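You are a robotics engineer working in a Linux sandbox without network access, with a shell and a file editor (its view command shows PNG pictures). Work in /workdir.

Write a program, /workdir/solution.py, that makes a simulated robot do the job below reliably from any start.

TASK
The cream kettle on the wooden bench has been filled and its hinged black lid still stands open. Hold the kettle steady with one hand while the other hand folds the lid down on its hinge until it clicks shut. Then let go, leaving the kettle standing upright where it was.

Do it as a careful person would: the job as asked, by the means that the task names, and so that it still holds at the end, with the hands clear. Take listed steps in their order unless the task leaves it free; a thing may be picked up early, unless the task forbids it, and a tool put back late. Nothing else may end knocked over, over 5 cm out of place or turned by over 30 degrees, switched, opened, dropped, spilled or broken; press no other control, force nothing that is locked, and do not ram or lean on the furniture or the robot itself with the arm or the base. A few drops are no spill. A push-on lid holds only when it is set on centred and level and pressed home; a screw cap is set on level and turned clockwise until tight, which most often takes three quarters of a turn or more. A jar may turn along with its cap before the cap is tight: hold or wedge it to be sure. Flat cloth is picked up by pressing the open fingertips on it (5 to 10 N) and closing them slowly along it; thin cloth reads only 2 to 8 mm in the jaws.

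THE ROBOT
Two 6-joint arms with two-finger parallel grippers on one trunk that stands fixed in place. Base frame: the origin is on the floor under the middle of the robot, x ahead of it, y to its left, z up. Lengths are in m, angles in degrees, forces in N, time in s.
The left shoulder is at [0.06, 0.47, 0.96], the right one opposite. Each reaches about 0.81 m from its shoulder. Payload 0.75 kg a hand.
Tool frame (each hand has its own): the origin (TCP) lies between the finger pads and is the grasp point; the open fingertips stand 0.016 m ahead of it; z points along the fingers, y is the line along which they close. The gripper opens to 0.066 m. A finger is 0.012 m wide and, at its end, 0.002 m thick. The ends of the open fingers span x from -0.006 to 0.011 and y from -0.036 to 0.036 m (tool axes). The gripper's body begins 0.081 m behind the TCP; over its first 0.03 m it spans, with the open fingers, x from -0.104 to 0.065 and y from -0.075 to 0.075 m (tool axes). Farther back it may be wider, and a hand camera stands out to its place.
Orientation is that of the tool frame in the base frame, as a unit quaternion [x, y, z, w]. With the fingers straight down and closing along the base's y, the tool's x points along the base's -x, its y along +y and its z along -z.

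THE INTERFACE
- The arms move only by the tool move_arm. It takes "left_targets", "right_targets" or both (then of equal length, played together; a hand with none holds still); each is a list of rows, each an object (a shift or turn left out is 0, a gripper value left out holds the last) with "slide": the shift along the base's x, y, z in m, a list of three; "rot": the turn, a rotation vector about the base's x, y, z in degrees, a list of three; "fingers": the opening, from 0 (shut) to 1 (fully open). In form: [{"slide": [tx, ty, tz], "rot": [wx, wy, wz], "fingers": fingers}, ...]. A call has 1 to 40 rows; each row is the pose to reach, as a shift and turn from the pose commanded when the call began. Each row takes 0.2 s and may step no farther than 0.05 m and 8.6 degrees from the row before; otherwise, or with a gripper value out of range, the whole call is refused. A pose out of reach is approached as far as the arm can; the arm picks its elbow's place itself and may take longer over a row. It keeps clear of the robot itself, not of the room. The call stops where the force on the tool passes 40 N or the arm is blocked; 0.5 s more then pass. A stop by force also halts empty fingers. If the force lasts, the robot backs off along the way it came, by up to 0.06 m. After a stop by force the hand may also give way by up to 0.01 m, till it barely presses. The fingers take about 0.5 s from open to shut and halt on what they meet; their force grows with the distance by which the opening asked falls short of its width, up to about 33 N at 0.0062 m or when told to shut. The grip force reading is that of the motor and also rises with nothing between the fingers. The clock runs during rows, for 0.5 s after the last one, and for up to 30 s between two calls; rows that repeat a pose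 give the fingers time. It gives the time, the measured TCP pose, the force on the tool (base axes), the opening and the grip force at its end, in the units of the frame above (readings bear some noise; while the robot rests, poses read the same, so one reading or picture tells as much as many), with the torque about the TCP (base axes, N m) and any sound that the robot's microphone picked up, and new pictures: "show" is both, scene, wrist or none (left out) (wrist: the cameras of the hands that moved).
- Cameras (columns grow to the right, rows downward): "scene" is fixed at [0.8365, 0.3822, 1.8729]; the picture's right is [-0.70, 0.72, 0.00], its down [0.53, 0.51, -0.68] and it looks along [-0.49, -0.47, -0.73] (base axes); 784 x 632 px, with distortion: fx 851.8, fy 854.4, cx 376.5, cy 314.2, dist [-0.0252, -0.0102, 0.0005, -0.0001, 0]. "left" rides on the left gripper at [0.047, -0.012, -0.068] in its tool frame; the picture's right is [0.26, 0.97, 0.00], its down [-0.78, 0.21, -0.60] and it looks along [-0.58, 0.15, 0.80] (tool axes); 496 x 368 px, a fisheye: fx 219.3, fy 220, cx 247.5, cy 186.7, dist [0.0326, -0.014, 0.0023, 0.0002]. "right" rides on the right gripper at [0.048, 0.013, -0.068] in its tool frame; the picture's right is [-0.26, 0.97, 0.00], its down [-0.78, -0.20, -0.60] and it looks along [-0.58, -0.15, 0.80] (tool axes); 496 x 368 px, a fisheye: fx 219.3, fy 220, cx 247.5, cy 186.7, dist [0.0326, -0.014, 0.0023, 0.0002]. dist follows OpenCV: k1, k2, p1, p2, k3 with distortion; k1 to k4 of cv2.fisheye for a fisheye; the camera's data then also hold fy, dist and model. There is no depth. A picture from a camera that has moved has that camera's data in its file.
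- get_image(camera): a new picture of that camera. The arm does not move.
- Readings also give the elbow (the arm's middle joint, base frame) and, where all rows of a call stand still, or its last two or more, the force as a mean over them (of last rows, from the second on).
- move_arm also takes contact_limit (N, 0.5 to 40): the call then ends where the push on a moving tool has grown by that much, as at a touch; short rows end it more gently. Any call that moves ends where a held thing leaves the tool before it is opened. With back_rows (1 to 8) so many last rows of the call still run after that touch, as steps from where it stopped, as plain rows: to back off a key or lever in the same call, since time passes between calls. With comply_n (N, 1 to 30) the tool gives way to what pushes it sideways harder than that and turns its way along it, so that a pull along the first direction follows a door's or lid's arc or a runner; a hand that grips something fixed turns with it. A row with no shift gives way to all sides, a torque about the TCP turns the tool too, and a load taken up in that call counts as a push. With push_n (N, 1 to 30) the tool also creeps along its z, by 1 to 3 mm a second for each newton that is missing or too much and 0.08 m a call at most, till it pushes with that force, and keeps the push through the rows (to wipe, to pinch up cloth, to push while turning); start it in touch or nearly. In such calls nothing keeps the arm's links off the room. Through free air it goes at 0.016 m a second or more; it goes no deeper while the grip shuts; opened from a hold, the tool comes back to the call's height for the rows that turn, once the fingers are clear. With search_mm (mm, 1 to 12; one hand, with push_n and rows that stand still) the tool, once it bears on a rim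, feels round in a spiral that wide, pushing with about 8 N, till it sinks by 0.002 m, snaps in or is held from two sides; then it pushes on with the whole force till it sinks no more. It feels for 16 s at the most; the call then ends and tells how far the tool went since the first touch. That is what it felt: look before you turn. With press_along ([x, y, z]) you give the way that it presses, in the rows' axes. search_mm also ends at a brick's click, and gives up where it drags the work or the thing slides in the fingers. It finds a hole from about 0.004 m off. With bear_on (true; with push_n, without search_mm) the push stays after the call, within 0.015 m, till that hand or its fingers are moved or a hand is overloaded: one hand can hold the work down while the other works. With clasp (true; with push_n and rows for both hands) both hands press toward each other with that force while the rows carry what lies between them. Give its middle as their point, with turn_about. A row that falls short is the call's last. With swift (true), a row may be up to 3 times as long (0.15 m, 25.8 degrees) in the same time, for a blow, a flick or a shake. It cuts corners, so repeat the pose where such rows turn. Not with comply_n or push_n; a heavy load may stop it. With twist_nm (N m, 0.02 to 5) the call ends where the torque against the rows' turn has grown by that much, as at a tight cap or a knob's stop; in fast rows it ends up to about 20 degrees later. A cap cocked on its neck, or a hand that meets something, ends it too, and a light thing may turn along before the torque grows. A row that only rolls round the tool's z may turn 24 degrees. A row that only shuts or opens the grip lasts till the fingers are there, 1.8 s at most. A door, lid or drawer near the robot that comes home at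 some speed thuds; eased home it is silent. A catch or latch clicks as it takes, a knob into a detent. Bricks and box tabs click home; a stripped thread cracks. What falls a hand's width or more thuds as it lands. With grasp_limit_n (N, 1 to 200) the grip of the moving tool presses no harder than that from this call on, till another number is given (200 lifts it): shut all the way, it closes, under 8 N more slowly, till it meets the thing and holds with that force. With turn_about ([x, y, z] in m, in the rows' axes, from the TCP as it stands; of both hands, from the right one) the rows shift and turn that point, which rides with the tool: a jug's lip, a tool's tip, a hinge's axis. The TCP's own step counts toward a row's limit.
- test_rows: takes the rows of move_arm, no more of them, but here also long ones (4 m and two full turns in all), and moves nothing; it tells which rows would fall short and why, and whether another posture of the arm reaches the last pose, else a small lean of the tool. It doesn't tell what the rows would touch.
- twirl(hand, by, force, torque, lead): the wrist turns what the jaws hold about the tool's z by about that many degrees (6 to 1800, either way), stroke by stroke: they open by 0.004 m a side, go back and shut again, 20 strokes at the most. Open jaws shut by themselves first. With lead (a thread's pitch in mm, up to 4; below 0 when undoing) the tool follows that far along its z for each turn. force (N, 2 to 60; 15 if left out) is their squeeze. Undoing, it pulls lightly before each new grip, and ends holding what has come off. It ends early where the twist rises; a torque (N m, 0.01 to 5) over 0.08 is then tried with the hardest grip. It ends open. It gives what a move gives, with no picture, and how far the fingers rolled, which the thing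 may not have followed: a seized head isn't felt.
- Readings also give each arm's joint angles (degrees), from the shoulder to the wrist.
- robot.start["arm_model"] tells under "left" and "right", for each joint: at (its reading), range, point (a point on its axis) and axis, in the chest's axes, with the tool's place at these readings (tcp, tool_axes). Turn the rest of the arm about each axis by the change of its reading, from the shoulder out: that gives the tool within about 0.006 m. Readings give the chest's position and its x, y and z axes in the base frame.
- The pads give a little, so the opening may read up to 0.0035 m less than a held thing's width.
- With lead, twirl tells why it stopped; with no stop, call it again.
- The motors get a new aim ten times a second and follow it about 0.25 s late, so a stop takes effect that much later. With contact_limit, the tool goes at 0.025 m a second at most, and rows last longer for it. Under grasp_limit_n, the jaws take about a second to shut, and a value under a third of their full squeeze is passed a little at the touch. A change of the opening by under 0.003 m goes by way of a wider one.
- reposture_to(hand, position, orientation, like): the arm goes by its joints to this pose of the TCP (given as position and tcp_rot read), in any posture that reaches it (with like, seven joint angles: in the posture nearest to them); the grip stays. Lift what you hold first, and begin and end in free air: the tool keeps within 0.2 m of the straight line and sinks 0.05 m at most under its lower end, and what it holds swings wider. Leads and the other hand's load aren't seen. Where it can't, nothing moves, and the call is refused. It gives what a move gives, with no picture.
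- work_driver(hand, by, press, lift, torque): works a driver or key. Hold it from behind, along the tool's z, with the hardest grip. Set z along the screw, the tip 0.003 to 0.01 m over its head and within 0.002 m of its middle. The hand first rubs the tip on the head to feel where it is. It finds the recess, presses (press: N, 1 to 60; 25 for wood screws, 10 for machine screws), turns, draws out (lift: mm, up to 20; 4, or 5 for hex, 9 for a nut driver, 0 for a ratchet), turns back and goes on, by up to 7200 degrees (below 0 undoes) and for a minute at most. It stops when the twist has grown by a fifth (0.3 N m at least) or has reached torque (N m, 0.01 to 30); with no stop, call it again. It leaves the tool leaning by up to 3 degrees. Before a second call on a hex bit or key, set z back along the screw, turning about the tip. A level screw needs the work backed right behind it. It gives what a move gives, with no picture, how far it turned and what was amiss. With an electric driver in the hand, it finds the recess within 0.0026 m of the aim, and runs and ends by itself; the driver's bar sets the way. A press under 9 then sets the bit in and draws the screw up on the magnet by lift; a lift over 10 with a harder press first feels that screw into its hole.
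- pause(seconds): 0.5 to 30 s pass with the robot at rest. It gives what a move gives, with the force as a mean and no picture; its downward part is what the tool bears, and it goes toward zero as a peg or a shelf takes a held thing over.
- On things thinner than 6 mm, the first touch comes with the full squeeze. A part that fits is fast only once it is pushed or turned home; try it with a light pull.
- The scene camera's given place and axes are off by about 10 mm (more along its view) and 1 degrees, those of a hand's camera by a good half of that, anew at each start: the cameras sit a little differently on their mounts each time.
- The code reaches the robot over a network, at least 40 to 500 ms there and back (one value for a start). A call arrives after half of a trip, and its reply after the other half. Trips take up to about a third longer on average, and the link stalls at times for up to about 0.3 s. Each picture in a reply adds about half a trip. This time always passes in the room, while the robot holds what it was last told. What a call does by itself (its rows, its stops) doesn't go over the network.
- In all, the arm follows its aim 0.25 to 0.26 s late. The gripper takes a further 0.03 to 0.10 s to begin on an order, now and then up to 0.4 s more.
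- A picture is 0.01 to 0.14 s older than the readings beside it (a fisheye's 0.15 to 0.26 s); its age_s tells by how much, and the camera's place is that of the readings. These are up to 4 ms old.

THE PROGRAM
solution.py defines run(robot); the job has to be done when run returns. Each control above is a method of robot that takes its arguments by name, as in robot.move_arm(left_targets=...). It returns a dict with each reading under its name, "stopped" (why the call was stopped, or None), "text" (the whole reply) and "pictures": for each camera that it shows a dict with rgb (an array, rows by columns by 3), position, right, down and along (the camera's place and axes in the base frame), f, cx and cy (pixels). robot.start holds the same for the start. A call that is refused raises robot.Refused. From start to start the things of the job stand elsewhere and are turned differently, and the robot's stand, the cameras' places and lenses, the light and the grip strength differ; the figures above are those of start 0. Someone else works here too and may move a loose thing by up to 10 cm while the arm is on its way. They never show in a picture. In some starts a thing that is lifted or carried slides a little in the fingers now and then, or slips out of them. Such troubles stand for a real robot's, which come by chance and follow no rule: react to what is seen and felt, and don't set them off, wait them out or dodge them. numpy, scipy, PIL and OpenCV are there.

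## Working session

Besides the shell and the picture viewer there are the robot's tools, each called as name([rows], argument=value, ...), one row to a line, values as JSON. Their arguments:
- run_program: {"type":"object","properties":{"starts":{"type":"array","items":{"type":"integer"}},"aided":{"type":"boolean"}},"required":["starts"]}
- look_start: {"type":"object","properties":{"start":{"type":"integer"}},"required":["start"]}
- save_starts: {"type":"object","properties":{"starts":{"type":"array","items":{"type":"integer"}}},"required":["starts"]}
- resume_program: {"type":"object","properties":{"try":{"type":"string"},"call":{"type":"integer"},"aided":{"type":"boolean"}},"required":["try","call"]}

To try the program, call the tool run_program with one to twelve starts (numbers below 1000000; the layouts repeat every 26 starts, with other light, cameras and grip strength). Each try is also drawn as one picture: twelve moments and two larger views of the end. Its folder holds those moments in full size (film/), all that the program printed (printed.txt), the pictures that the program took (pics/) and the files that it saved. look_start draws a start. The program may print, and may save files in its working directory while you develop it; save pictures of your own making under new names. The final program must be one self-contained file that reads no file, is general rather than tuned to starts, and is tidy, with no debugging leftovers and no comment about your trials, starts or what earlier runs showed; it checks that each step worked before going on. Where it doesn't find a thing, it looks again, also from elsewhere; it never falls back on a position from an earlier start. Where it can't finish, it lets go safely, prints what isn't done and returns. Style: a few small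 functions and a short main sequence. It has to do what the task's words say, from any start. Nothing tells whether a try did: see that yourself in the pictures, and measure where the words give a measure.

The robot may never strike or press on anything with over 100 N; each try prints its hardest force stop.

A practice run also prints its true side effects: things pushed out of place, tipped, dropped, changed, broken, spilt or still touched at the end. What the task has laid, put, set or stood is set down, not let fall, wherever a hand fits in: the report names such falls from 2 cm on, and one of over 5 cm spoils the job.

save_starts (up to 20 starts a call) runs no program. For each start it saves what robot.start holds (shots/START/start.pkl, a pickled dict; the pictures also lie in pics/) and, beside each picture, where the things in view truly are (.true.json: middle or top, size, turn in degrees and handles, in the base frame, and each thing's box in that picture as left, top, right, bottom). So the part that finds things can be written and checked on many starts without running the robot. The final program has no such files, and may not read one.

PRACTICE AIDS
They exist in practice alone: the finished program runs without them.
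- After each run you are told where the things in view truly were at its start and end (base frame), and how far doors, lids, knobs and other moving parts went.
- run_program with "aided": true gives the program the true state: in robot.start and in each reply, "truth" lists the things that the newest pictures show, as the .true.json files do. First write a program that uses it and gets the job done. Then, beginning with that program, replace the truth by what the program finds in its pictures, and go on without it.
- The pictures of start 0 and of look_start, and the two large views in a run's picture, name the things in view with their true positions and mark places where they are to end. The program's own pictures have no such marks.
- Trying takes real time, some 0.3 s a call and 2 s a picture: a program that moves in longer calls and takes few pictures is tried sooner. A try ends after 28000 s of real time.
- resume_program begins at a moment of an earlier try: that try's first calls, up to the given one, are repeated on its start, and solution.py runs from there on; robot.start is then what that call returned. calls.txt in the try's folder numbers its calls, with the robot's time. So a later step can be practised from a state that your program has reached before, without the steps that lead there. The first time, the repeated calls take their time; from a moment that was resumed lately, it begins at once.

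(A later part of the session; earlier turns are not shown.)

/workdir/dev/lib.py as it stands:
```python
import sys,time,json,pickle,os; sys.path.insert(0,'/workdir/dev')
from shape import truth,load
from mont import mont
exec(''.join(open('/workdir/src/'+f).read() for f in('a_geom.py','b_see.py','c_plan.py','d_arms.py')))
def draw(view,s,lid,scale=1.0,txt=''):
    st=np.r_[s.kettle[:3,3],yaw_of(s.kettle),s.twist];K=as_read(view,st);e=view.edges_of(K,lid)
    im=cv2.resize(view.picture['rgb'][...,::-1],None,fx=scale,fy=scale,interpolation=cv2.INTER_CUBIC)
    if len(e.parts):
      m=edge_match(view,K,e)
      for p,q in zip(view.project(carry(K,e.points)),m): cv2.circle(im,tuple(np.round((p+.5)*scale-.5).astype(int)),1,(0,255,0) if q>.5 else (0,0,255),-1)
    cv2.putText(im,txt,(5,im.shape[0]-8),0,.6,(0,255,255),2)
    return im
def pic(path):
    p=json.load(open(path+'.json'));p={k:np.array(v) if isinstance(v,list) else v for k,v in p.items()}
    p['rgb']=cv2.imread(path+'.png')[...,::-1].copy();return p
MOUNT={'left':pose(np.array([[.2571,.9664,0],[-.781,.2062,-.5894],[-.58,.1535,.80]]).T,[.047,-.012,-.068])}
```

```bash
cd /workdir && sed -i 's/p\.gap/p.reach_gap/; s/p\.fold\[-2\]/p.fold[-1]/' dev/tplan.py && OMP_NUM_THREADS=1 python3 dev/tplan.py | cut -c1-21,68-200
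```

```text
 0  -176 right c=0.020.040 | head= -92 pit=15 xz=-1.0 hook= 0.06 gap=0.032 low=20 span=0.545 q5=60 q4=76 q6=78 clr=0.046 apart=0.068 t=0.7
 1   -89 right c=0.120.040 | head= -29 pit=25 xz=-0.8 hook= 0.39 gap=0.038 low=18 span=0.566 q5=27 q4=50 q6=130 clr=0.039 apart=0.071 t=0.5
 2    78 left  c=0.210.040 | head=  24 pit=30 xz=-0.8 hook= 0.43 gap=0.039 low=20 span=0.549 q5=51 q4=57 q6=148 clr=0.039 apart=0.072 t=0.6
 3    20 left  c=0.330.015 | head=  74 pit=30 xz=-0.8 hook= 0.43 gap=0.039 low=20 span=0.568 q5=40 q4=49 q6=134 clr=0.039 apart=0.078 t=0.4
 4   146 left  c=0.02=0.034 | head=  74 pit=20 xz=-0.9 hook= 0.24 gap=0.032 low=18 span=0.542 q5=34 q4=64 q6=53 clr=0.042 apart=0.065 t=0.5
 5  -110 right c=0.090.040 | head= -32 pit=25 xz=-0.9 hook= 0.13 gap=0.036 low=18 span=0.515 q5=29 q4=60 q6=140 clr=0.047 apart=0.068 t=0.5
 6   140 left  c=0.020.034 | head=  68 pit=20 xz=-0.9 hook= 0.24 gap=0.032 low=18 span=0.440 q5=33 q4=78 q6=65 clr=0.042 apart=0.065 t=0.4
 7  -114 right c=0.060.034 | head= -54 pit=30 xz=-0.8 hook= 0.36 gap=0.036 low=18 span=0.492 q5=31 q4=47 q6=50 clr=0.042 apart=0.074 t=0.4
 8   -90 right c=0.060.040 | head= -30 pit=30 xz=-0.8 hook= 0.36 gap=0.036 low=18 span=0.507 q5=28 q4=44 q6=125 clr=0.042 apart=0.070 t=0.6
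 9    59 left  c=0.530.034 | head=   5 pit=30 xz=-0.8 hook= 0.43 gap=0.039 low=20 span=0.573 q5=71 q4=60 q6=159 clr=0.039 apart=0.068 t=0.6
10  -168 right c=0.020.040 | head= -84 pit=15 xz=-1.0 hook= 0.06 gap=0.032 low=20 span=0.546 q5=33 q4=72 q6=65 clr=0.046 apart=0.068 t=0.6
11   125 left  c=0.060.028 | head=  65 pit=30 xz=-0.8 hook= 0.36 gap=0.036 low=18 span=0.537 q5=30 q4=36 q6=39 clr=0.042 apart=0.076 t=0.6
12   -98 right c=0.080.040 | head= -38 pit=25 xz=-0.8 hook= 0.39 gap=0.038 low=18 span=0.559 q5=27 q4=52 q6=132 clr=0.039 apart=0.071 t=0.5
13    69 left  c=0.200.034 | head=  15 pit=30 xz=-0.8 hook= 0.43 gap=0.039 low=20 span=0.566 q5=52 q4=57 q6=146 clr=0.039 apart=0.068 t=0.5
14   160 left  c=0.020.040 | head=  82 pit=15 xz=-0.9 hook= 0.16 gap=0.031 low=20 span=0.551 q5=38 q4=73 q6=66 clr=0.042 apart=0.069 t=0.6
15   -85 right c=0.180.040 | head= -31 pit=30 xz=-0.8 hook= 0.43 gap=0.039 low=20 span=0.529 q5=45 q4=56 q6=145 clr=0.039 apart=0.072 t=0.5
16    85 left  c=0.110.040 | head=  31 pit=30 xz=-0.8 hook= 0.43 gap=0.039 low=20 span=0.518 q5=35 q4=51 q6=136 clr=0.039 apart=0.072 t=0.5
17  -124 right c=0.080.028 | head= -64 pit=30 xz=-0.8 hook= 0.36 gap=0.036 low=18 span=0.535 q5=25 q4=26 q6=43 clr=0.042 apart=0.076 t=0.5
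18   153 left  c=0.020.034 | head=  75 pit=15 xz=-0.9 hook= 0.16 gap=0.031 low=20 span=0.518 q5=39 q4=79 q6=71 clr=0.042 apart=0.065 t=0.4
19   166 left  c=0.020.040 | head=  88 pit=15 xz=-0.9 hook= 0.16 gap=0.031 low=20 span=0.467 q5=60 q4=81 q6=84 clr=0.042 apart=0.069 t=0.3
20   175 left  c=0.020.040 | head=  91 pit=15 xz=-1.0 hook= 0.06 gap=0.032 low=20 span=0.533 q5=60 q4=77 q6=79 clr=0.046 apart=0.068 t=0.6
21    58 left  c=0.420.022 | head=   4 pit=30 xz=-0.8 hook= 0.43 gap=0.039 low=20 span=0.555 q5=63 q4=60 q6=155 clr=0.039 apart=0.058 t=0.4
22   -75 right c=0.190.028 | head= -21 pit=25 xz=-0.8 hook= 0.47 gap=0.041 low=20 span=0.563 q5=36 q4=59 q6=142 clr=0.035 apart=0.064 t=0.3
23   161 left  c=0.020.040 | head=  83 pit=15 xz=-0.9 hook= 0.16 gap=0.031 low=20 span=0.486 q5=46 q4=82 q6=77 clr=0.042 apart=0.069 t=0.4
24     6 right c=0.730.011 | head= -78 pit=20 xz=-0.9 hook= 0.05 gap=0.034 low=20 span=0.560 q5=30 q4=65 q6=142 clr=0.047 apart=0.091 t=0.6
25   138 left  c=0.040.028 | head=  72 pit=25 xz=-0.9 hook= 0.31 gap=0.034 low=18 span=0.516 q5=35 q4=59 q6=55 clr=0.042 apart=0.061 t=0.6
```

```bash
cd /workdir && cat src/a_geom.py src/c_plan.py src/d_arms.py src/e_task.py
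```

```text
"""Shut the kettle's lid: one hand holds the handle, the other folds the lid down till it clicks."""
from dataclasses import dataclass

import cv2
import numpy as np
from scipy.linalg import null_space
from scipy.ndimage import map_coordinates
from scipy.spatial.transform import Rotation

X, Y, Z = np.eye(3)
OTHER = {"left": "right", "right": "left"}
ATTEMPTS = 4
SURE, LID_SHOWS = 0.45, 0.35    # shares of the kettle's and of the open lid's outline that must lie on edges

# The robot, in metres.
BENCH = 0.88
SHOULDER = {"left": np.array([0.06, 0.47, 0.96]), "right": np.array([0.06, -0.47, 0.96])}
UPPER_ARM, FOREARM, HAND_LENGTH = 0.306, 0.300, 0.200
FULL_GAP = 0.066
FINGERTIP = np.array([0.0025, 0.0, 0.011])
# Balls (x, y, z, radius) that cover the gripper in the tool frame; a finger's y counts from its pad.
FINGER_BALLS = np.array([[0.0025, 0.001, 0.011, 0.007], [0.002, 0.003, -0.003, 0.011], [0.001, 0.005, -0.02, 0.017],
                         [0.0, 0.007, -0.045, 0.027], [0.0, 0.025, -0.06, 0.02]])
PALM_BALLS = np.array([[0.0, 0.06, -0.092, 0.022], [0.0, -0.06, -0.092, 0.022], [0.0, 0.03, -0.095, 0.033],
                       [0.0, -0.03, -0.095, 0.033], [0.0, 0.0, -0.115, 0.04], [0.0, 0.0, -0.155, 0.042],
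                       [0.0, 0.0, -0.2, 0.042], [0.05, 0.0, -0.075, 0.026], [-0.082, 0.0, -0.11, 0.034],
                       [-0.045, 0.0, -0.125, 0.025]])
FINGERS = 2 * len(FINGER_BALLS)

# The kettle in its own frame: origin under the body's axis, x toward the handle, z up.
BODY_HEIGHTS = [0.0, 0.013, 0.03, 0.07, 0.12, 0.165, 0.19]
BODY_RADII = [0.0785, 0.0785, 0.078, 0.0735, 0.068, 0.0624, 0.0585]
FOOT_TOP, RIM_HEIGHT, RIM_RADIUS, SPOUT_LENGTH = 0.0133, 0.1915, 0.0573, 0.019
HANDLE_XZ = [(0.066, 0.1775), (0.088, 0.1791), (0.1, 0.1786), (0.109, 0.1753), (0.116, 0.1693), (0.12, 0.16),
             (0.1214, 0.15), (0.1263, 0.075), (0.1259, 0.064), (0.1235, 0.056), (0.119, 0.05), (0.112, 0.0453),
             (0.102, 0.0416), (0.084, 0.0368)]
HANDLE_RADIUS = 0.011
GRIP_POINT = np.array([0.1235, 0.0, 0.118])
SWITCH = np.array([0.0567, -0.0988, 0.02])
HINGE = np.array([0.0615, 0.0, 0.199])
LID_OPEN, LID_SHUT = np.radians(82.0), 0.0
LID_MIDDLE, LID_FRONT, KNOB_ALONG = 0.0601, 0.1002, 0.0744
# Radius and height above the hinge, from the lid's skirt up to its dome; the same for its knob.
LID_PROFILE = [(0.048, -0.01), (0.0588, -0.0016), (0.0553, 0.0007), (0.045, 0.0026), (0.0294, 0.0041), (0.01, 0.0049)]
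KNOB_PROFILE = [(0.0083, 0.0172), (0.0118, 0.02), (0.0083, 0.0228)]


def unit(v):
    return v / (np.linalg.norm(v, axis=-1, keepdims=True) + 1e-12)


def turn(vector):
    """Rotation matrices of rotation vectors."""
    vector = np.asarray(vector, float)
    return Rotation.from_rotvec(vector.reshape(-1, 3)).as_matrix().reshape(vector.shape + (3,))


def about(axis, angle):
    return turn(np.multiply.outer(angle, axis))


def pose(rotation, position):
    """4x4 poses; rotations and positions are broadcast against each other."""
    rotation, position = np.asarray(rotation), np.asarray(position)
    out = np.zeros(np.broadcast_shapes(rotation.shape[:-2], position.shape[:-1]) + (4, 4))
    out[..., :3, :3], out[..., :3, 3], out[..., 3, 3] = rotation, position, 1.0
    return out


def carry(frame, points):
    return points @ np.swapaxes(frame[..., :3, :3], -1, -2) + frame[..., None, :3, 3]


def shifted(poses, shift):
    return pose(poses[..., :3, :3], poses[..., :3, 3] + shift)


def backed_off(tool):
    """The tool drawn back along its fingers, out of whatever stood between them."""
    return shifted(tool, -0.06 * tool[:3, 2])


def rotation_between(start, end):
    return Rotation.from_matrix(end[..., :3, :3] @ np.swapaxes(start[..., :3, :3], -1, -2)).as_rotvec()


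def distance(first, second):
    return np.linalg.norm(first[:3, 3] - second[:3, 3])


def standing(x, y, yaw):
    """The pose of a kettle that stands on the bench."""
    return pose(about(Z, yaw), [x, y, BENCH])


def yaw_of(frame):
    return np.arctan2(frame[1, 0], frame[0, 0])


def resample(line, count):
    length = np.r_[0, np.cumsum(np.linalg.norm(np.diff(line, axis=0), axis=1))]
    return np.stack([np.interp(np.linspace(0, length[-1], count), length, c) for c in line.T], axis=1)


HANDLE = resample(np.insert(HANDLE_XZ, 1, 0.0, axis=1), 32)


def lid_axes(angle):
    """The way from the hinge along the lid, and the normal of the lid's top."""
    return np.array([-np.cos(angle), 0, np.sin(angle)]), np.array([np.sin(angle), 0, np.cos(angle)])


def to_body(points):
    z = points[..., 2]
    wall = np.hypot(points[..., 0], points[..., 1]) - np.interp(z, BODY_HEIGHTS, BODY_RADII)
    return np.maximum(wall, np.maximum(z - RIM_HEIGHT, -z))


def to_handle(points):
    squares = (points ** 2).sum(-1)[..., None] - 2 * points @ HANDLE.T + (HANDLE ** 2).sum(-1)
    return np.sqrt(np.maximum(squares.min(-1), 0)) - HANDLE_RADIUS


def to_lid(points, angle):
    along, normal = lid_axes(angle)
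    u, y, n = (points - HINGE) @ along, points[..., 1], (points - HINGE) @ normal
    beside = np.maximum(np.hypot(u - LID_MIDDLE, y) - 0.05, u - LID_FRONT + 0.007)
    plate = np.hypot(np.maximum(beside, 0), n + 0.002) - 0.007
    knob = np.hypot(np.maximum(np.hypot(u - KNOB_ALONG, y) - 0.007, 0), n - 0.02) - 0.0045
    return np.minimum(plate, knob)


def to_kettle(points, lid, with_handle=True):
    """Distance from points in the kettle's frame to the kettle; lid is the lid's angle, None to leave it out."""
    parts = [to_body(points), np.linalg.norm(points - SWITCH, axis=-1) - 0.03,
             np.linalg.norm(points - [-0.06, 0, 0.178], axis=-1) - 0.02]
    if with_handle:
        parts.append(to_handle(points))
    if lid is not None:
        parts.append(to_lid(points, lid))
    return np.min(parts, axis=0)


def arm_joints(hand, poses):
    """Waist, upper arm and forearm from upright, the three wrist angles; and the distance shoulder to wrist."""
    wrist = poses[..., :3, 3] - HAND_LENGTH * poses[..., :3, 2] - SHOULDER[hand]
    span = np.linalg.norm(wrist, axis=-1)
    waist = np.arctan2(wrist[..., 1], wrist[..., 0])
    bend = np.arccos(np.clip((span ** 2 - UPPER_ARM ** 2 - FOREARM ** 2) / (2 * UPPER_ARM * FOREARM), -1, 1))
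    upper = np.arccos(wrist[..., 2] / span) - np.arctan2(FOREARM * np.sin(bend), UPPER_ARM + FOREARM * np.cos(bend))
    m = np.swapaxes(about(Z, waist) @ about(Y, upper + bend), -1, -2) @ poses[..., :3, :3]
    return np.stack([waist, upper, upper + bend, np.arctan2(m[..., 1, 2], m[..., 0, 2]),
                     np.arccos(np.clip(m[..., 2, 2], -1, 1)), np.arctan2(m[..., 2, 1], -m[..., 2, 0])], axis=-1), span


def arm_places(hand, joints):
    """The elbow, the wrist and the tool's pose at these joint angles."""
    waist, upper, fore, roll, pitch, twist = np.moveaxis(joints, -1, 0)
    forearm = about(Z, waist) @ about(Y, fore)
    elbow = SHOULDER[hand] + UPPER_ARM * (about(Z, waist) @ about(Y, upper))[..., 2]
    wrist = elbow + FOREARM * forearm[..., 2]
    tool = forearm @ about(Z, roll) @ about(Y, pitch) @ about(Z, twist)
    return elbow, wrist, pose(tool, wrist + HAND_LENGTH * tool[..., 2])


def arm_balls(hand, poses, gap):
    """Centres and radii of balls that cover fingers, palm and forearm, in this order."""
    finger = FINGER_BALLS + [0, gap / 2, 0, 0]
    balls = np.vstack([finger, finger * [1, -1, 1, 1], PALM_BALLS])
    elbow, wrist, _ = arm_places(hand, arm_joints(hand, poses)[0])
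    forearm = wrist[..., None, :] + np.linspace(0.17, 1, 6)[:, None] * (elbow - wrist)[..., None, :]
    return np.concatenate([carry(poses, balls[:, :3]), forearm], axis=-2), np.r_[balls[:, 3], np.full(6, 0.042)]


# ---------------------------------------------------------------- planning

@dataclass
class Plan:
    """Which hand does what, with the jaws' openings and the tools' poses in the kettle's frame."""
    holder: str
    folder: str
    reach_gap: float
    fold_gap: float
    reach: np.ndarray       # the holding hand: waiting, twice on the way, at the handle
    fold: np.ndarray        # the folding hand: waiting, close before the lid, then along the lid's arc


def lack(have, wanted, least):
    """A cost that is 0 from the wanted value on and 1 at the least acceptable one."""
    return np.maximum((wanted - np.asarray(have)) / (wanted - least), 0) ** 4


def pointing(heading, pitch):
    """The tool pointing along a heading and pitched down, with its camera below and its jaws side by side."""
    return about(Z, heading) @ about(Y, np.pi / 2 + pitch)


def posture_cost(hand, poses):
    joints, span = arm_joints(hand, poses)
    roll, pitch, twist = np.degrees(np.moveaxis(np.abs(joints[..., 3:]), -1, 0))
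    return (lack(-span, -0.54, -0.597) + lack(pitch, 35, 10) + lack(-pitch, -105, -123)
            + lack(-roll, -120, -168) + lack(-twist, -120, -168))


def room(hand, poses, gap, kettle, lid, with_handle=True):
    """Each ball's distance from the kettle."""
    centres, radii = arm_balls(hand, poses, gap)
    return to_kettle(carry(np.linalg.inv(kettle), centres), lid, with_handle) - radii


def between(first, second):
    """The least distance between two sets of balls."""
    (a, ra), (b, rb) = first, second
    squares = (a ** 2).sum(-1)[..., None] - 2 * a @ b.T + (b ** 2).sum(-1)
    return (np.sqrt(np.maximum(squares, 0)) - ra[:, None] - rb).min((-1, -2))


def grips(hand, kettle):
    """Ways to take the handle's upright bar: (cost, gap, poses), the best first."""
    options = []
    for aside in np.radians(np.arange(-100, 101, 10)):
        gap = FULL_GAP if abs(aside) < 0.9 else 0.056
        for pitch in np.radians([5, 15, 25, 35, 45]):
            tool = pointing(np.pi + aside, pitch)
            grip = pose(tool, GRIP_POINT + 0.004 * tool[:, 2])
            reach = shifted(grip, np.outer([-0.15, -0.1, -0.055, 0], tool[:, 2]))
            poses = kettle @ reach
            centres, radii = arm_balls(hand, poses[-1], gap)
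            clear = room(hand, poses[-1], gap, kettle, LID_OPEN, with_handle=False)
            cost = (posture_cost(hand, poses).max() + lack(clear.min(), 0.03, 0.005) + 0.03 * aside ** 2
                    + lack(room(hand, poses[-1], gap, kettle, None)[FINGERS:].min(), 0.03, 0.008)
                    + lack((centres[:, 2] - radii).min() - BENCH, 0.1, 0.02) + 0.2 * (pitch - 0.4) ** 2)
            options.append((cost, gap, reach))
    return sorted(options, key=lambda option: option[0])[:30]


def astride(direction, angle):
    """The tool, pointing in a direction, with the lid's side edge between its fingers."""
    along, normal = lid_axes(angle)
    side = -np.sign(direction[1])
    upward = unit(normal - (normal @ direction) * direction)
    tool = np.stack([np.cross(side * upward, direction), side * upward, direction], axis=1)
    upper_tip = 0.016 * direction + 0.016 * upward
    return pose(tool, HINGE + 0.072 * along + (side * 0.027 - upper_tip[1]) * Y)


def fold_gap(direction, angle):
    """The opening that leaves the lid a little play between the fingers."""
    slant = abs(direction @ lid_axes(angle)[1])
    return (0.026 + 0.022 * slant) / np.sqrt(1 - slant ** 2)


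def lid_fold(direction):
    """Poses (waiting, close before the lid, then along its arc till a finger nears the rim) and the arc's gap."""
    gap = max(fold_gap(direction, LID_OPEN), fold_gap(direction, 0.3))
    lows = np.radians(np.arange(12, 40, 2))
    finger = FINGER_BALLS + [0, gap / 2, 0, 0]
    balls = np.vstack([finger, finger * [1, -1, 1, 1]])[[0, 1, 2, 5, 6, 7]]
    free = (to_body(carry(np.array([astride(direction, low) for low in lows]), balls[:, :3])) - balls[:, 3]).min(-1)
    low = lows[np.argmax(np.minimum(free, 0.0))]
    arc = np.array([astride(direction, angle) for angle in np.linspace(LID_OPEN, low, 8)])
    level = unit(direction * [1, 1, 0])
    look = pose(pointing(np.arctan2(level[1], level[0]), 0.6), [0.03, 0, 0.29] - 0.2 * level)
    return np.array([look, shifted(arc[0], -0.07 * direction), *arc]), gap


def folds(hand, kettle):
    """Ways to fold the lid down: (cost, gap, poses), the best first."""
    options = []
    for heading in np.radians(np.add.outer([-90, 90], np.arange(-42, 43, 6)).ravel()):
        for pitch in np.radians([15, 20, 25, 30]):
            direction = pointing(heading, pitch)[:, 2]
            if posture_cost(hand, kettle @ astride(direction, LID_OPEN)) > 10:
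                continue
            way, gap = lid_fold(direction)
            poses = kettle @ way
            cost = (posture_cost(hand, poses).max() + lack(-gap, -0.02, -0.055)
                    + lack(room(hand, poses[2:], gap, kettle, None)[:, FINGERS:].min(), 0.03, 0.004)
                    + lack(room(hand, poses[1:3], FULL_GAP, kettle, LID_OPEN)[:, FINGERS:].min(), 0.025, 0.002))
            options.append((cost, gap, way))
    return sorted(options, key=lambda option: option[0])[:30]


def press_poses(plan, kettle):
    """Poses for the shut fingers to press on the lid beside its knob: on the way, above it, touching it."""
    hand, drawn_out = plan.folder, backed_off(plan.fold[-1])
    direction = drawn_out[:3, 2]
    headings, pitches, rolls = np.radians(grid(np.arange(-45, 46, 15), [15, 25, 35, 45, 55], [-40, 0, 40])).T
    tools = pointing(np.arctan2(direction[1], direction[0]) + headings, pitches) @ about(Z, rolls)
    spot = HINGE + [-0.064, -0.035 * np.sign(direction[1]), 0.009]
    touching = pose(tools, spot - tools @ FINGERTIP)
    above = shifted(touching, 0.03 * Z)
    poses = kettle @ np.array([above, touching])
    holding = arm_balls(plan.holder, kettle @ plan.reach[-1], 2 * HANDLE_RADIUS)
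    cost = (posture_cost(hand, poses).max(0) + 0.6 * (pitches - 0.8) ** 2
            + lack(room(hand, poses[1], 0, kettle, LID_SHUT)[:, FINGERS:].min(-1), 0.03, 0.002)
            + lack(between(arm_balls(hand, poses, 0), holding).min(0), 0.05, 0.01)
            + 0.1 * (rotation_between(drawn_out, touching) ** 2).sum(-1))
    best = cost.argmin()
    return np.array([pose(tools[best], drawn_out[:3, 3] + 0.03 * Z), above[best], touching[best]])


def make_plan(kettle):
    """The cheapest pair of a grip for one hand and a fold for the other that keep clear of each other."""
    best, least = None, np.inf
    for holder, folder in OTHER.items():
        holds = grips(holder, kettle)
        for fold_cost, narrow, fold in folds(folder, kettle):
            folding = arm_balls(folder, kettle @ fold, FULL_GAP)
            for grip_cost, gap, reach in holds:
                if fold_cost + grip_cost >= least:
                    break
                apart = between(folding, arm_balls(holder, kettle @ reach[-1], 2 * HANDLE_RADIUS)).min()
                cost = fold_cost + grip_cost + lack(apart, 0.06, 0.012)
                if cost < least:
                    best, least = Plan(holder, folder, gap, narrow, reach, fold), cost
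    if best: best.cost = least
    return best


# ---------------------------------------------------------------- moving

class Trouble(Exception):
    """A step that did not work."""


def require(condition, complaint):
    if not condition:
        raise Trouble(complaint)


def in_steps(poses, step):
    """The line through the poses, cut into steps of at most `step` metres and 6 degrees."""
    out = []
    for start, end in zip(poses[:-1], poses[1:]):
        shift, swing = end[:3, 3] - start[:3, 3], rotation_between(start, end)
        count = int(max(np.linalg.norm(shift) / step, np.linalg.norm(swing) / np.radians(6))) + 1
        out += [pose(turn(swing * share) @ start[:3, :3], start[:3, 3] + shift * share)
                for share in np.arange(1, count + 1) / count]
    return out


class Arms:
    """The robot with its latest readings and whether it has heard the lid's click."""

    def __init__(self, robot):
        self.robot, self.reading, self.clicked = robot, robot.start, False
        self.home = {hand: self.pose(hand) for hand in OTHER}
        self.exits = {}     # for each hand near the kettle: where it waited, and the gap that frees it if it grips

    def pose(self, hand):
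        return tool_pose(self.reading, hand)

    def gap(self, hand):
        return self.reading[hand + "_finger_gap"]

    def listen(self, reply):
        self.clicked |= "click" in str(reply.get("heard"))
        return reply

    def view(self, camera):
        return view_of(self.reading, camera, self.listen(self.robot.get_image(camera=camera))["pictures"][camera])

    def move(self, goals, step=0.025, gaps=None, rows=1, **options):
        """Take each hand straight to its goal in one call, with the fingers set to its gap if it has one."""
        steps = {hand: in_steps([self.pose(hand), goal], step)[:40] for hand, goal in goals.items()}
        count = max(rows, *map(len, steps.values()))
        for hand, poses in steps.items():
            origin = self.pose(hand)
            fingers = {"fingers": gaps[hand] / FULL_GAP} if gaps and hand in gaps else {}
            options[hand + "_targets"] = [
                {"slide": (p[:3, 3] - origin[:3, 3]).tolist(), "rot": np.degrees(rotation_between(origin, p)).tolist(),
                 **fingers} for p in poses + poses[-1:] * (count - len(poses))]
        self.reading = self.listen(self.robot.move_arm(**options))
        require(not self.reading["stopped"], f"a move was stopped: {self.reading['stopped']}")

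    def set_gap(self, hand, gap):
        self.move({hand: self.pose(hand)}, gaps={hand: gap})

    def creep(self, hand, goal, stride=0.02):
        """Go to the goal in short calls, each aimed anew, because the soft joints trail a long move."""
        for target in in_steps([self.pose(hand), goal], stride):
            self.move({hand: target}, 0.008)
        for _ in range(2):
            if distance(self.pose(hand), goal) > 0.003:
                self.move({hand: goal}, 0.008)
        require(distance(self.pose(hand), goal) < 0.012, f"the {hand} hand does not get where it should")

    def tried(self, step, *arguments):
        """Run a step and give whether it worked."""
        try:
            step(*arguments)
        except (Trouble, self.robot.Refused) as trouble:
            print(f"Trouble: {trouble}.")
            return False
        return True


# ---------------------------------------------------------------- the job

def expected_lid(arms):
    return LID_SHUT if arms.clicked else LID_OPEN


def aimed(sighting, poses):
    """Poses in the kettle's frame as the hand that made the sighting has to read them."""
    poses = sighting.kettle @ poses
    return pose(turn(-sighting.twist) @ poses[..., :3, :3], poses[..., :3, 3])


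def find_kettle(arms):
    """Search the bench with the scene camera; failing that, raise the hands in turn and use their cameras too."""
    seen = search_bench(arms.view("scene"), expected_lid(arms))
    for hand, side in (("left", 1), ("right", -1)):
        if seen.score < SURE:
            arms.move({hand: pose(about(Z, -side * np.pi / 3) @ about(Y, 0.95 * np.pi), [0.3, side * 0.38, 1.24])})
            seen = best_of(search_bench(arms.view(camera), expected_lid(arms)) for camera in ("scene", hand))
    require(seen.score >= SURE, "the kettle is not to be seen")
    return seen.kettle


def look(arms, hand, kettle, lids, reach):
    """The kettle as a hand's camera sees it; where it is in doubt, the hand rises a little and looks again."""
    for rise in (0.0, 0.025):
        if rise:
            arms.move({hand: shifted(arms.pose(hand), rise * Z)})
        view = arms.view(hand)
        sightings = [search_near(view, kettle, lid, reach) for lid in lids]
        seen = sightings[0] if sightings[0].lid_score > LID_SHOWS else best_of(sightings)
        if seen.score >= SURE:
            return seen
    raise Trouble(f"the {hand} hand does not find the kettle where it was")


def get_ready(arms, plan, kettle):
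    """Bring both hands to where they wait and look, and make sure that the kettle has not been moved meanwhile."""
    arms.move({plan.holder: kettle @ plan.reach[0], plan.folder: kettle @ plan.fold[0]},
              gaps={plan.holder: plan.reach_gap, plan.folder: FULL_GAP})
    seen = search_bench(arms.view("scene"), expected_lid(arms))
    require(seen.score < SURE or stands_as(seen.kettle, kettle), "the kettle has been moved")


def stands_as(kettle, before):
    return distance(kettle, before) < 0.035 and np.linalg.norm(rotation_between(before, kettle)) < np.radians(8)


def take_handle(arms, plan, kettle):
    """Close in on the handle, looking before each step, and grip it."""
    hand = plan.holder
    arms.exits[hand] = arms.pose(hand), plan.reach_gap
    for goal, reach, stride in zip(plan.reach[1:], (0.07, 0.025, 0.02), (0.06, 0.06, 0.02)):
        seen = look(arms, hand, kettle, [expected_lid(arms)], reach)
        kettle = seen.kettle
        arms.creep(hand, aimed(seen, goal), stride)
    arms.set_gap(hand, 0)
    require_hold(arms, plan)


def require_hold(arms, plan):
    require(abs(arms.gap(plan.holder) - 2 * HANDLE_RADIUS) < 0.012, "the handle is not between the fingers")


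def fold_lid(arms, plan, seen):
    """Take the lid's edge loosely between the fingers, lead it down along its arc and slide out of the last gap."""
    hand = plan.folder
    arms.creep(hand, aimed(seen, plan.fold[1]), 0.05)
    closer = search_near(arms.view(hand), seen.kettle, LID_OPEN, 0.03)
    seen = closer if closer.score > 0.75 * SURE else seen
    arms.creep(hand, aimed(seen, plan.fold[2]))
    arms.creep(hand, aimed(seen, plan.fold[3]), 0.006)
    arms.set_gap(hand, plan.fold_gap)
    require_hold(arms, plan)
    for goal in aimed(seen, plan.fold[4:]):
        arms.move({hand: goal}, 0.006)
    arms.creep(hand, backed_off(aimed(seen, plan.fold[-1])), 0.016)
    return seen


def press_lid(arms, plan, kettle, seen):
    """Press lightly on the lowered lid, and harder if its catch has not clicked yet."""
    hand = plan.folder
    aside, above, touching = aimed(seen, press_poses(plan, kettle))
    arms.move({hand: aside}, 0.015, gaps={hand: 0})
    arms.creep(hand, above, 0.05)
    arms.creep(hand, shifted(touching, 0.014 * Z))
    for force in (4, 10, 16):
        require_hold(arms, plan)
        arms.move({hand: arms.pose(hand)}, rows=15, push_n=force, press_along=[0, 0, -1])
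        print("pressed", (arms.pose(hand) - touching)[:3, 3].round(4))
        if arms.clicked:
            break
    arms.creep(hand, above)


def check_lid_down(arms, plan, kettle):
    """Return the folding hand to where it waited and see from there that the lid is down."""
    arms.move({plan.folder: arms.exits[plan.folder][0]})
    seen = look(arms, plan.folder, kettle, [LID_OPEN, LID_SHUT], 0.07)
    require(seen.lid == LID_SHUT, "the lid still stands open")


def shut_lid(arms):
    """One attempt at the job up to the click. Gives the kettle's place; the holding hand is still at the handle."""
    kettle = find_kettle(arms)
    plan = make_plan(kettle)
    require(plan, "the kettle stands out of reach")
    get_ready(arms, plan, kettle)
    take_handle(arms, plan, kettle)
    arms.exits[plan.folder] = arms.pose(plan.folder), None
    seen = look(arms, plan.folder, kettle, [LID_OPEN, LID_SHUT], 0.07)
    if seen.lid == LID_OPEN:
        seen = fold_lid(arms, plan, seen)
        if not arms.clicked:
            check_lid_down(arms, plan, seen.kettle)
    press_lid(arms, plan, kettle, seen)
    check_lid_down(arms, plan, seen.kettle)
    require(arms.clicked, "the lid is down but has not clicked")
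    return kettle


def withdraw(arms, hand):
    """Free a hand, back it out along its fingers and return it to where it waited."""
    waited, gap = arms.exits[hand]
    if gap:
        arms.set_gap(hand, gap)
    if distance(arms.pose(hand), waited) > 0.05:
        arms.creep(hand, backed_off(arms.pose(hand)))
    arms.move({hand: waited})


def let_go(arms):
    """Withdraw the hands, the folding one first, and take them home. Gives whether both are clear."""
    for hand in reversed(list(arms.exits)):
        if any(arms.tried(withdraw, arms, hand) for _ in range(3)):
            del arms.exits[hand]
    free = {hand: home for hand, home in arms.home.items() if hand not in arms.exits}
    return bool(free) and any(arms.tried(arms.move, free) for _ in range(2)) and not arms.exits


def run(robot):
    arms = Arms(robot)
    for _ in range(ATTEMPTS):
        try:
            kettle = shut_lid(arms)
        except (Trouble, robot.Refused) as trouble:
            kettle = print(f"Trouble: {trouble}.")
        if not let_go(arms):
            return print("Not done: a hand could not be drawn clear" + ("." if arms.clicked else ", nor the lid shut."))
        if kettle is not None:
            seen = search_bench(arms.view("scene"), LID_SHUT)
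            in_place = seen.score >= SURE and stands_as(seen.kettle, kettle)
            return print("Done: the lid is shut." if in_place else "The lid is shut; the kettle is not seen where it was.")
    print("Not done: the lid is not known to be shut.")
```

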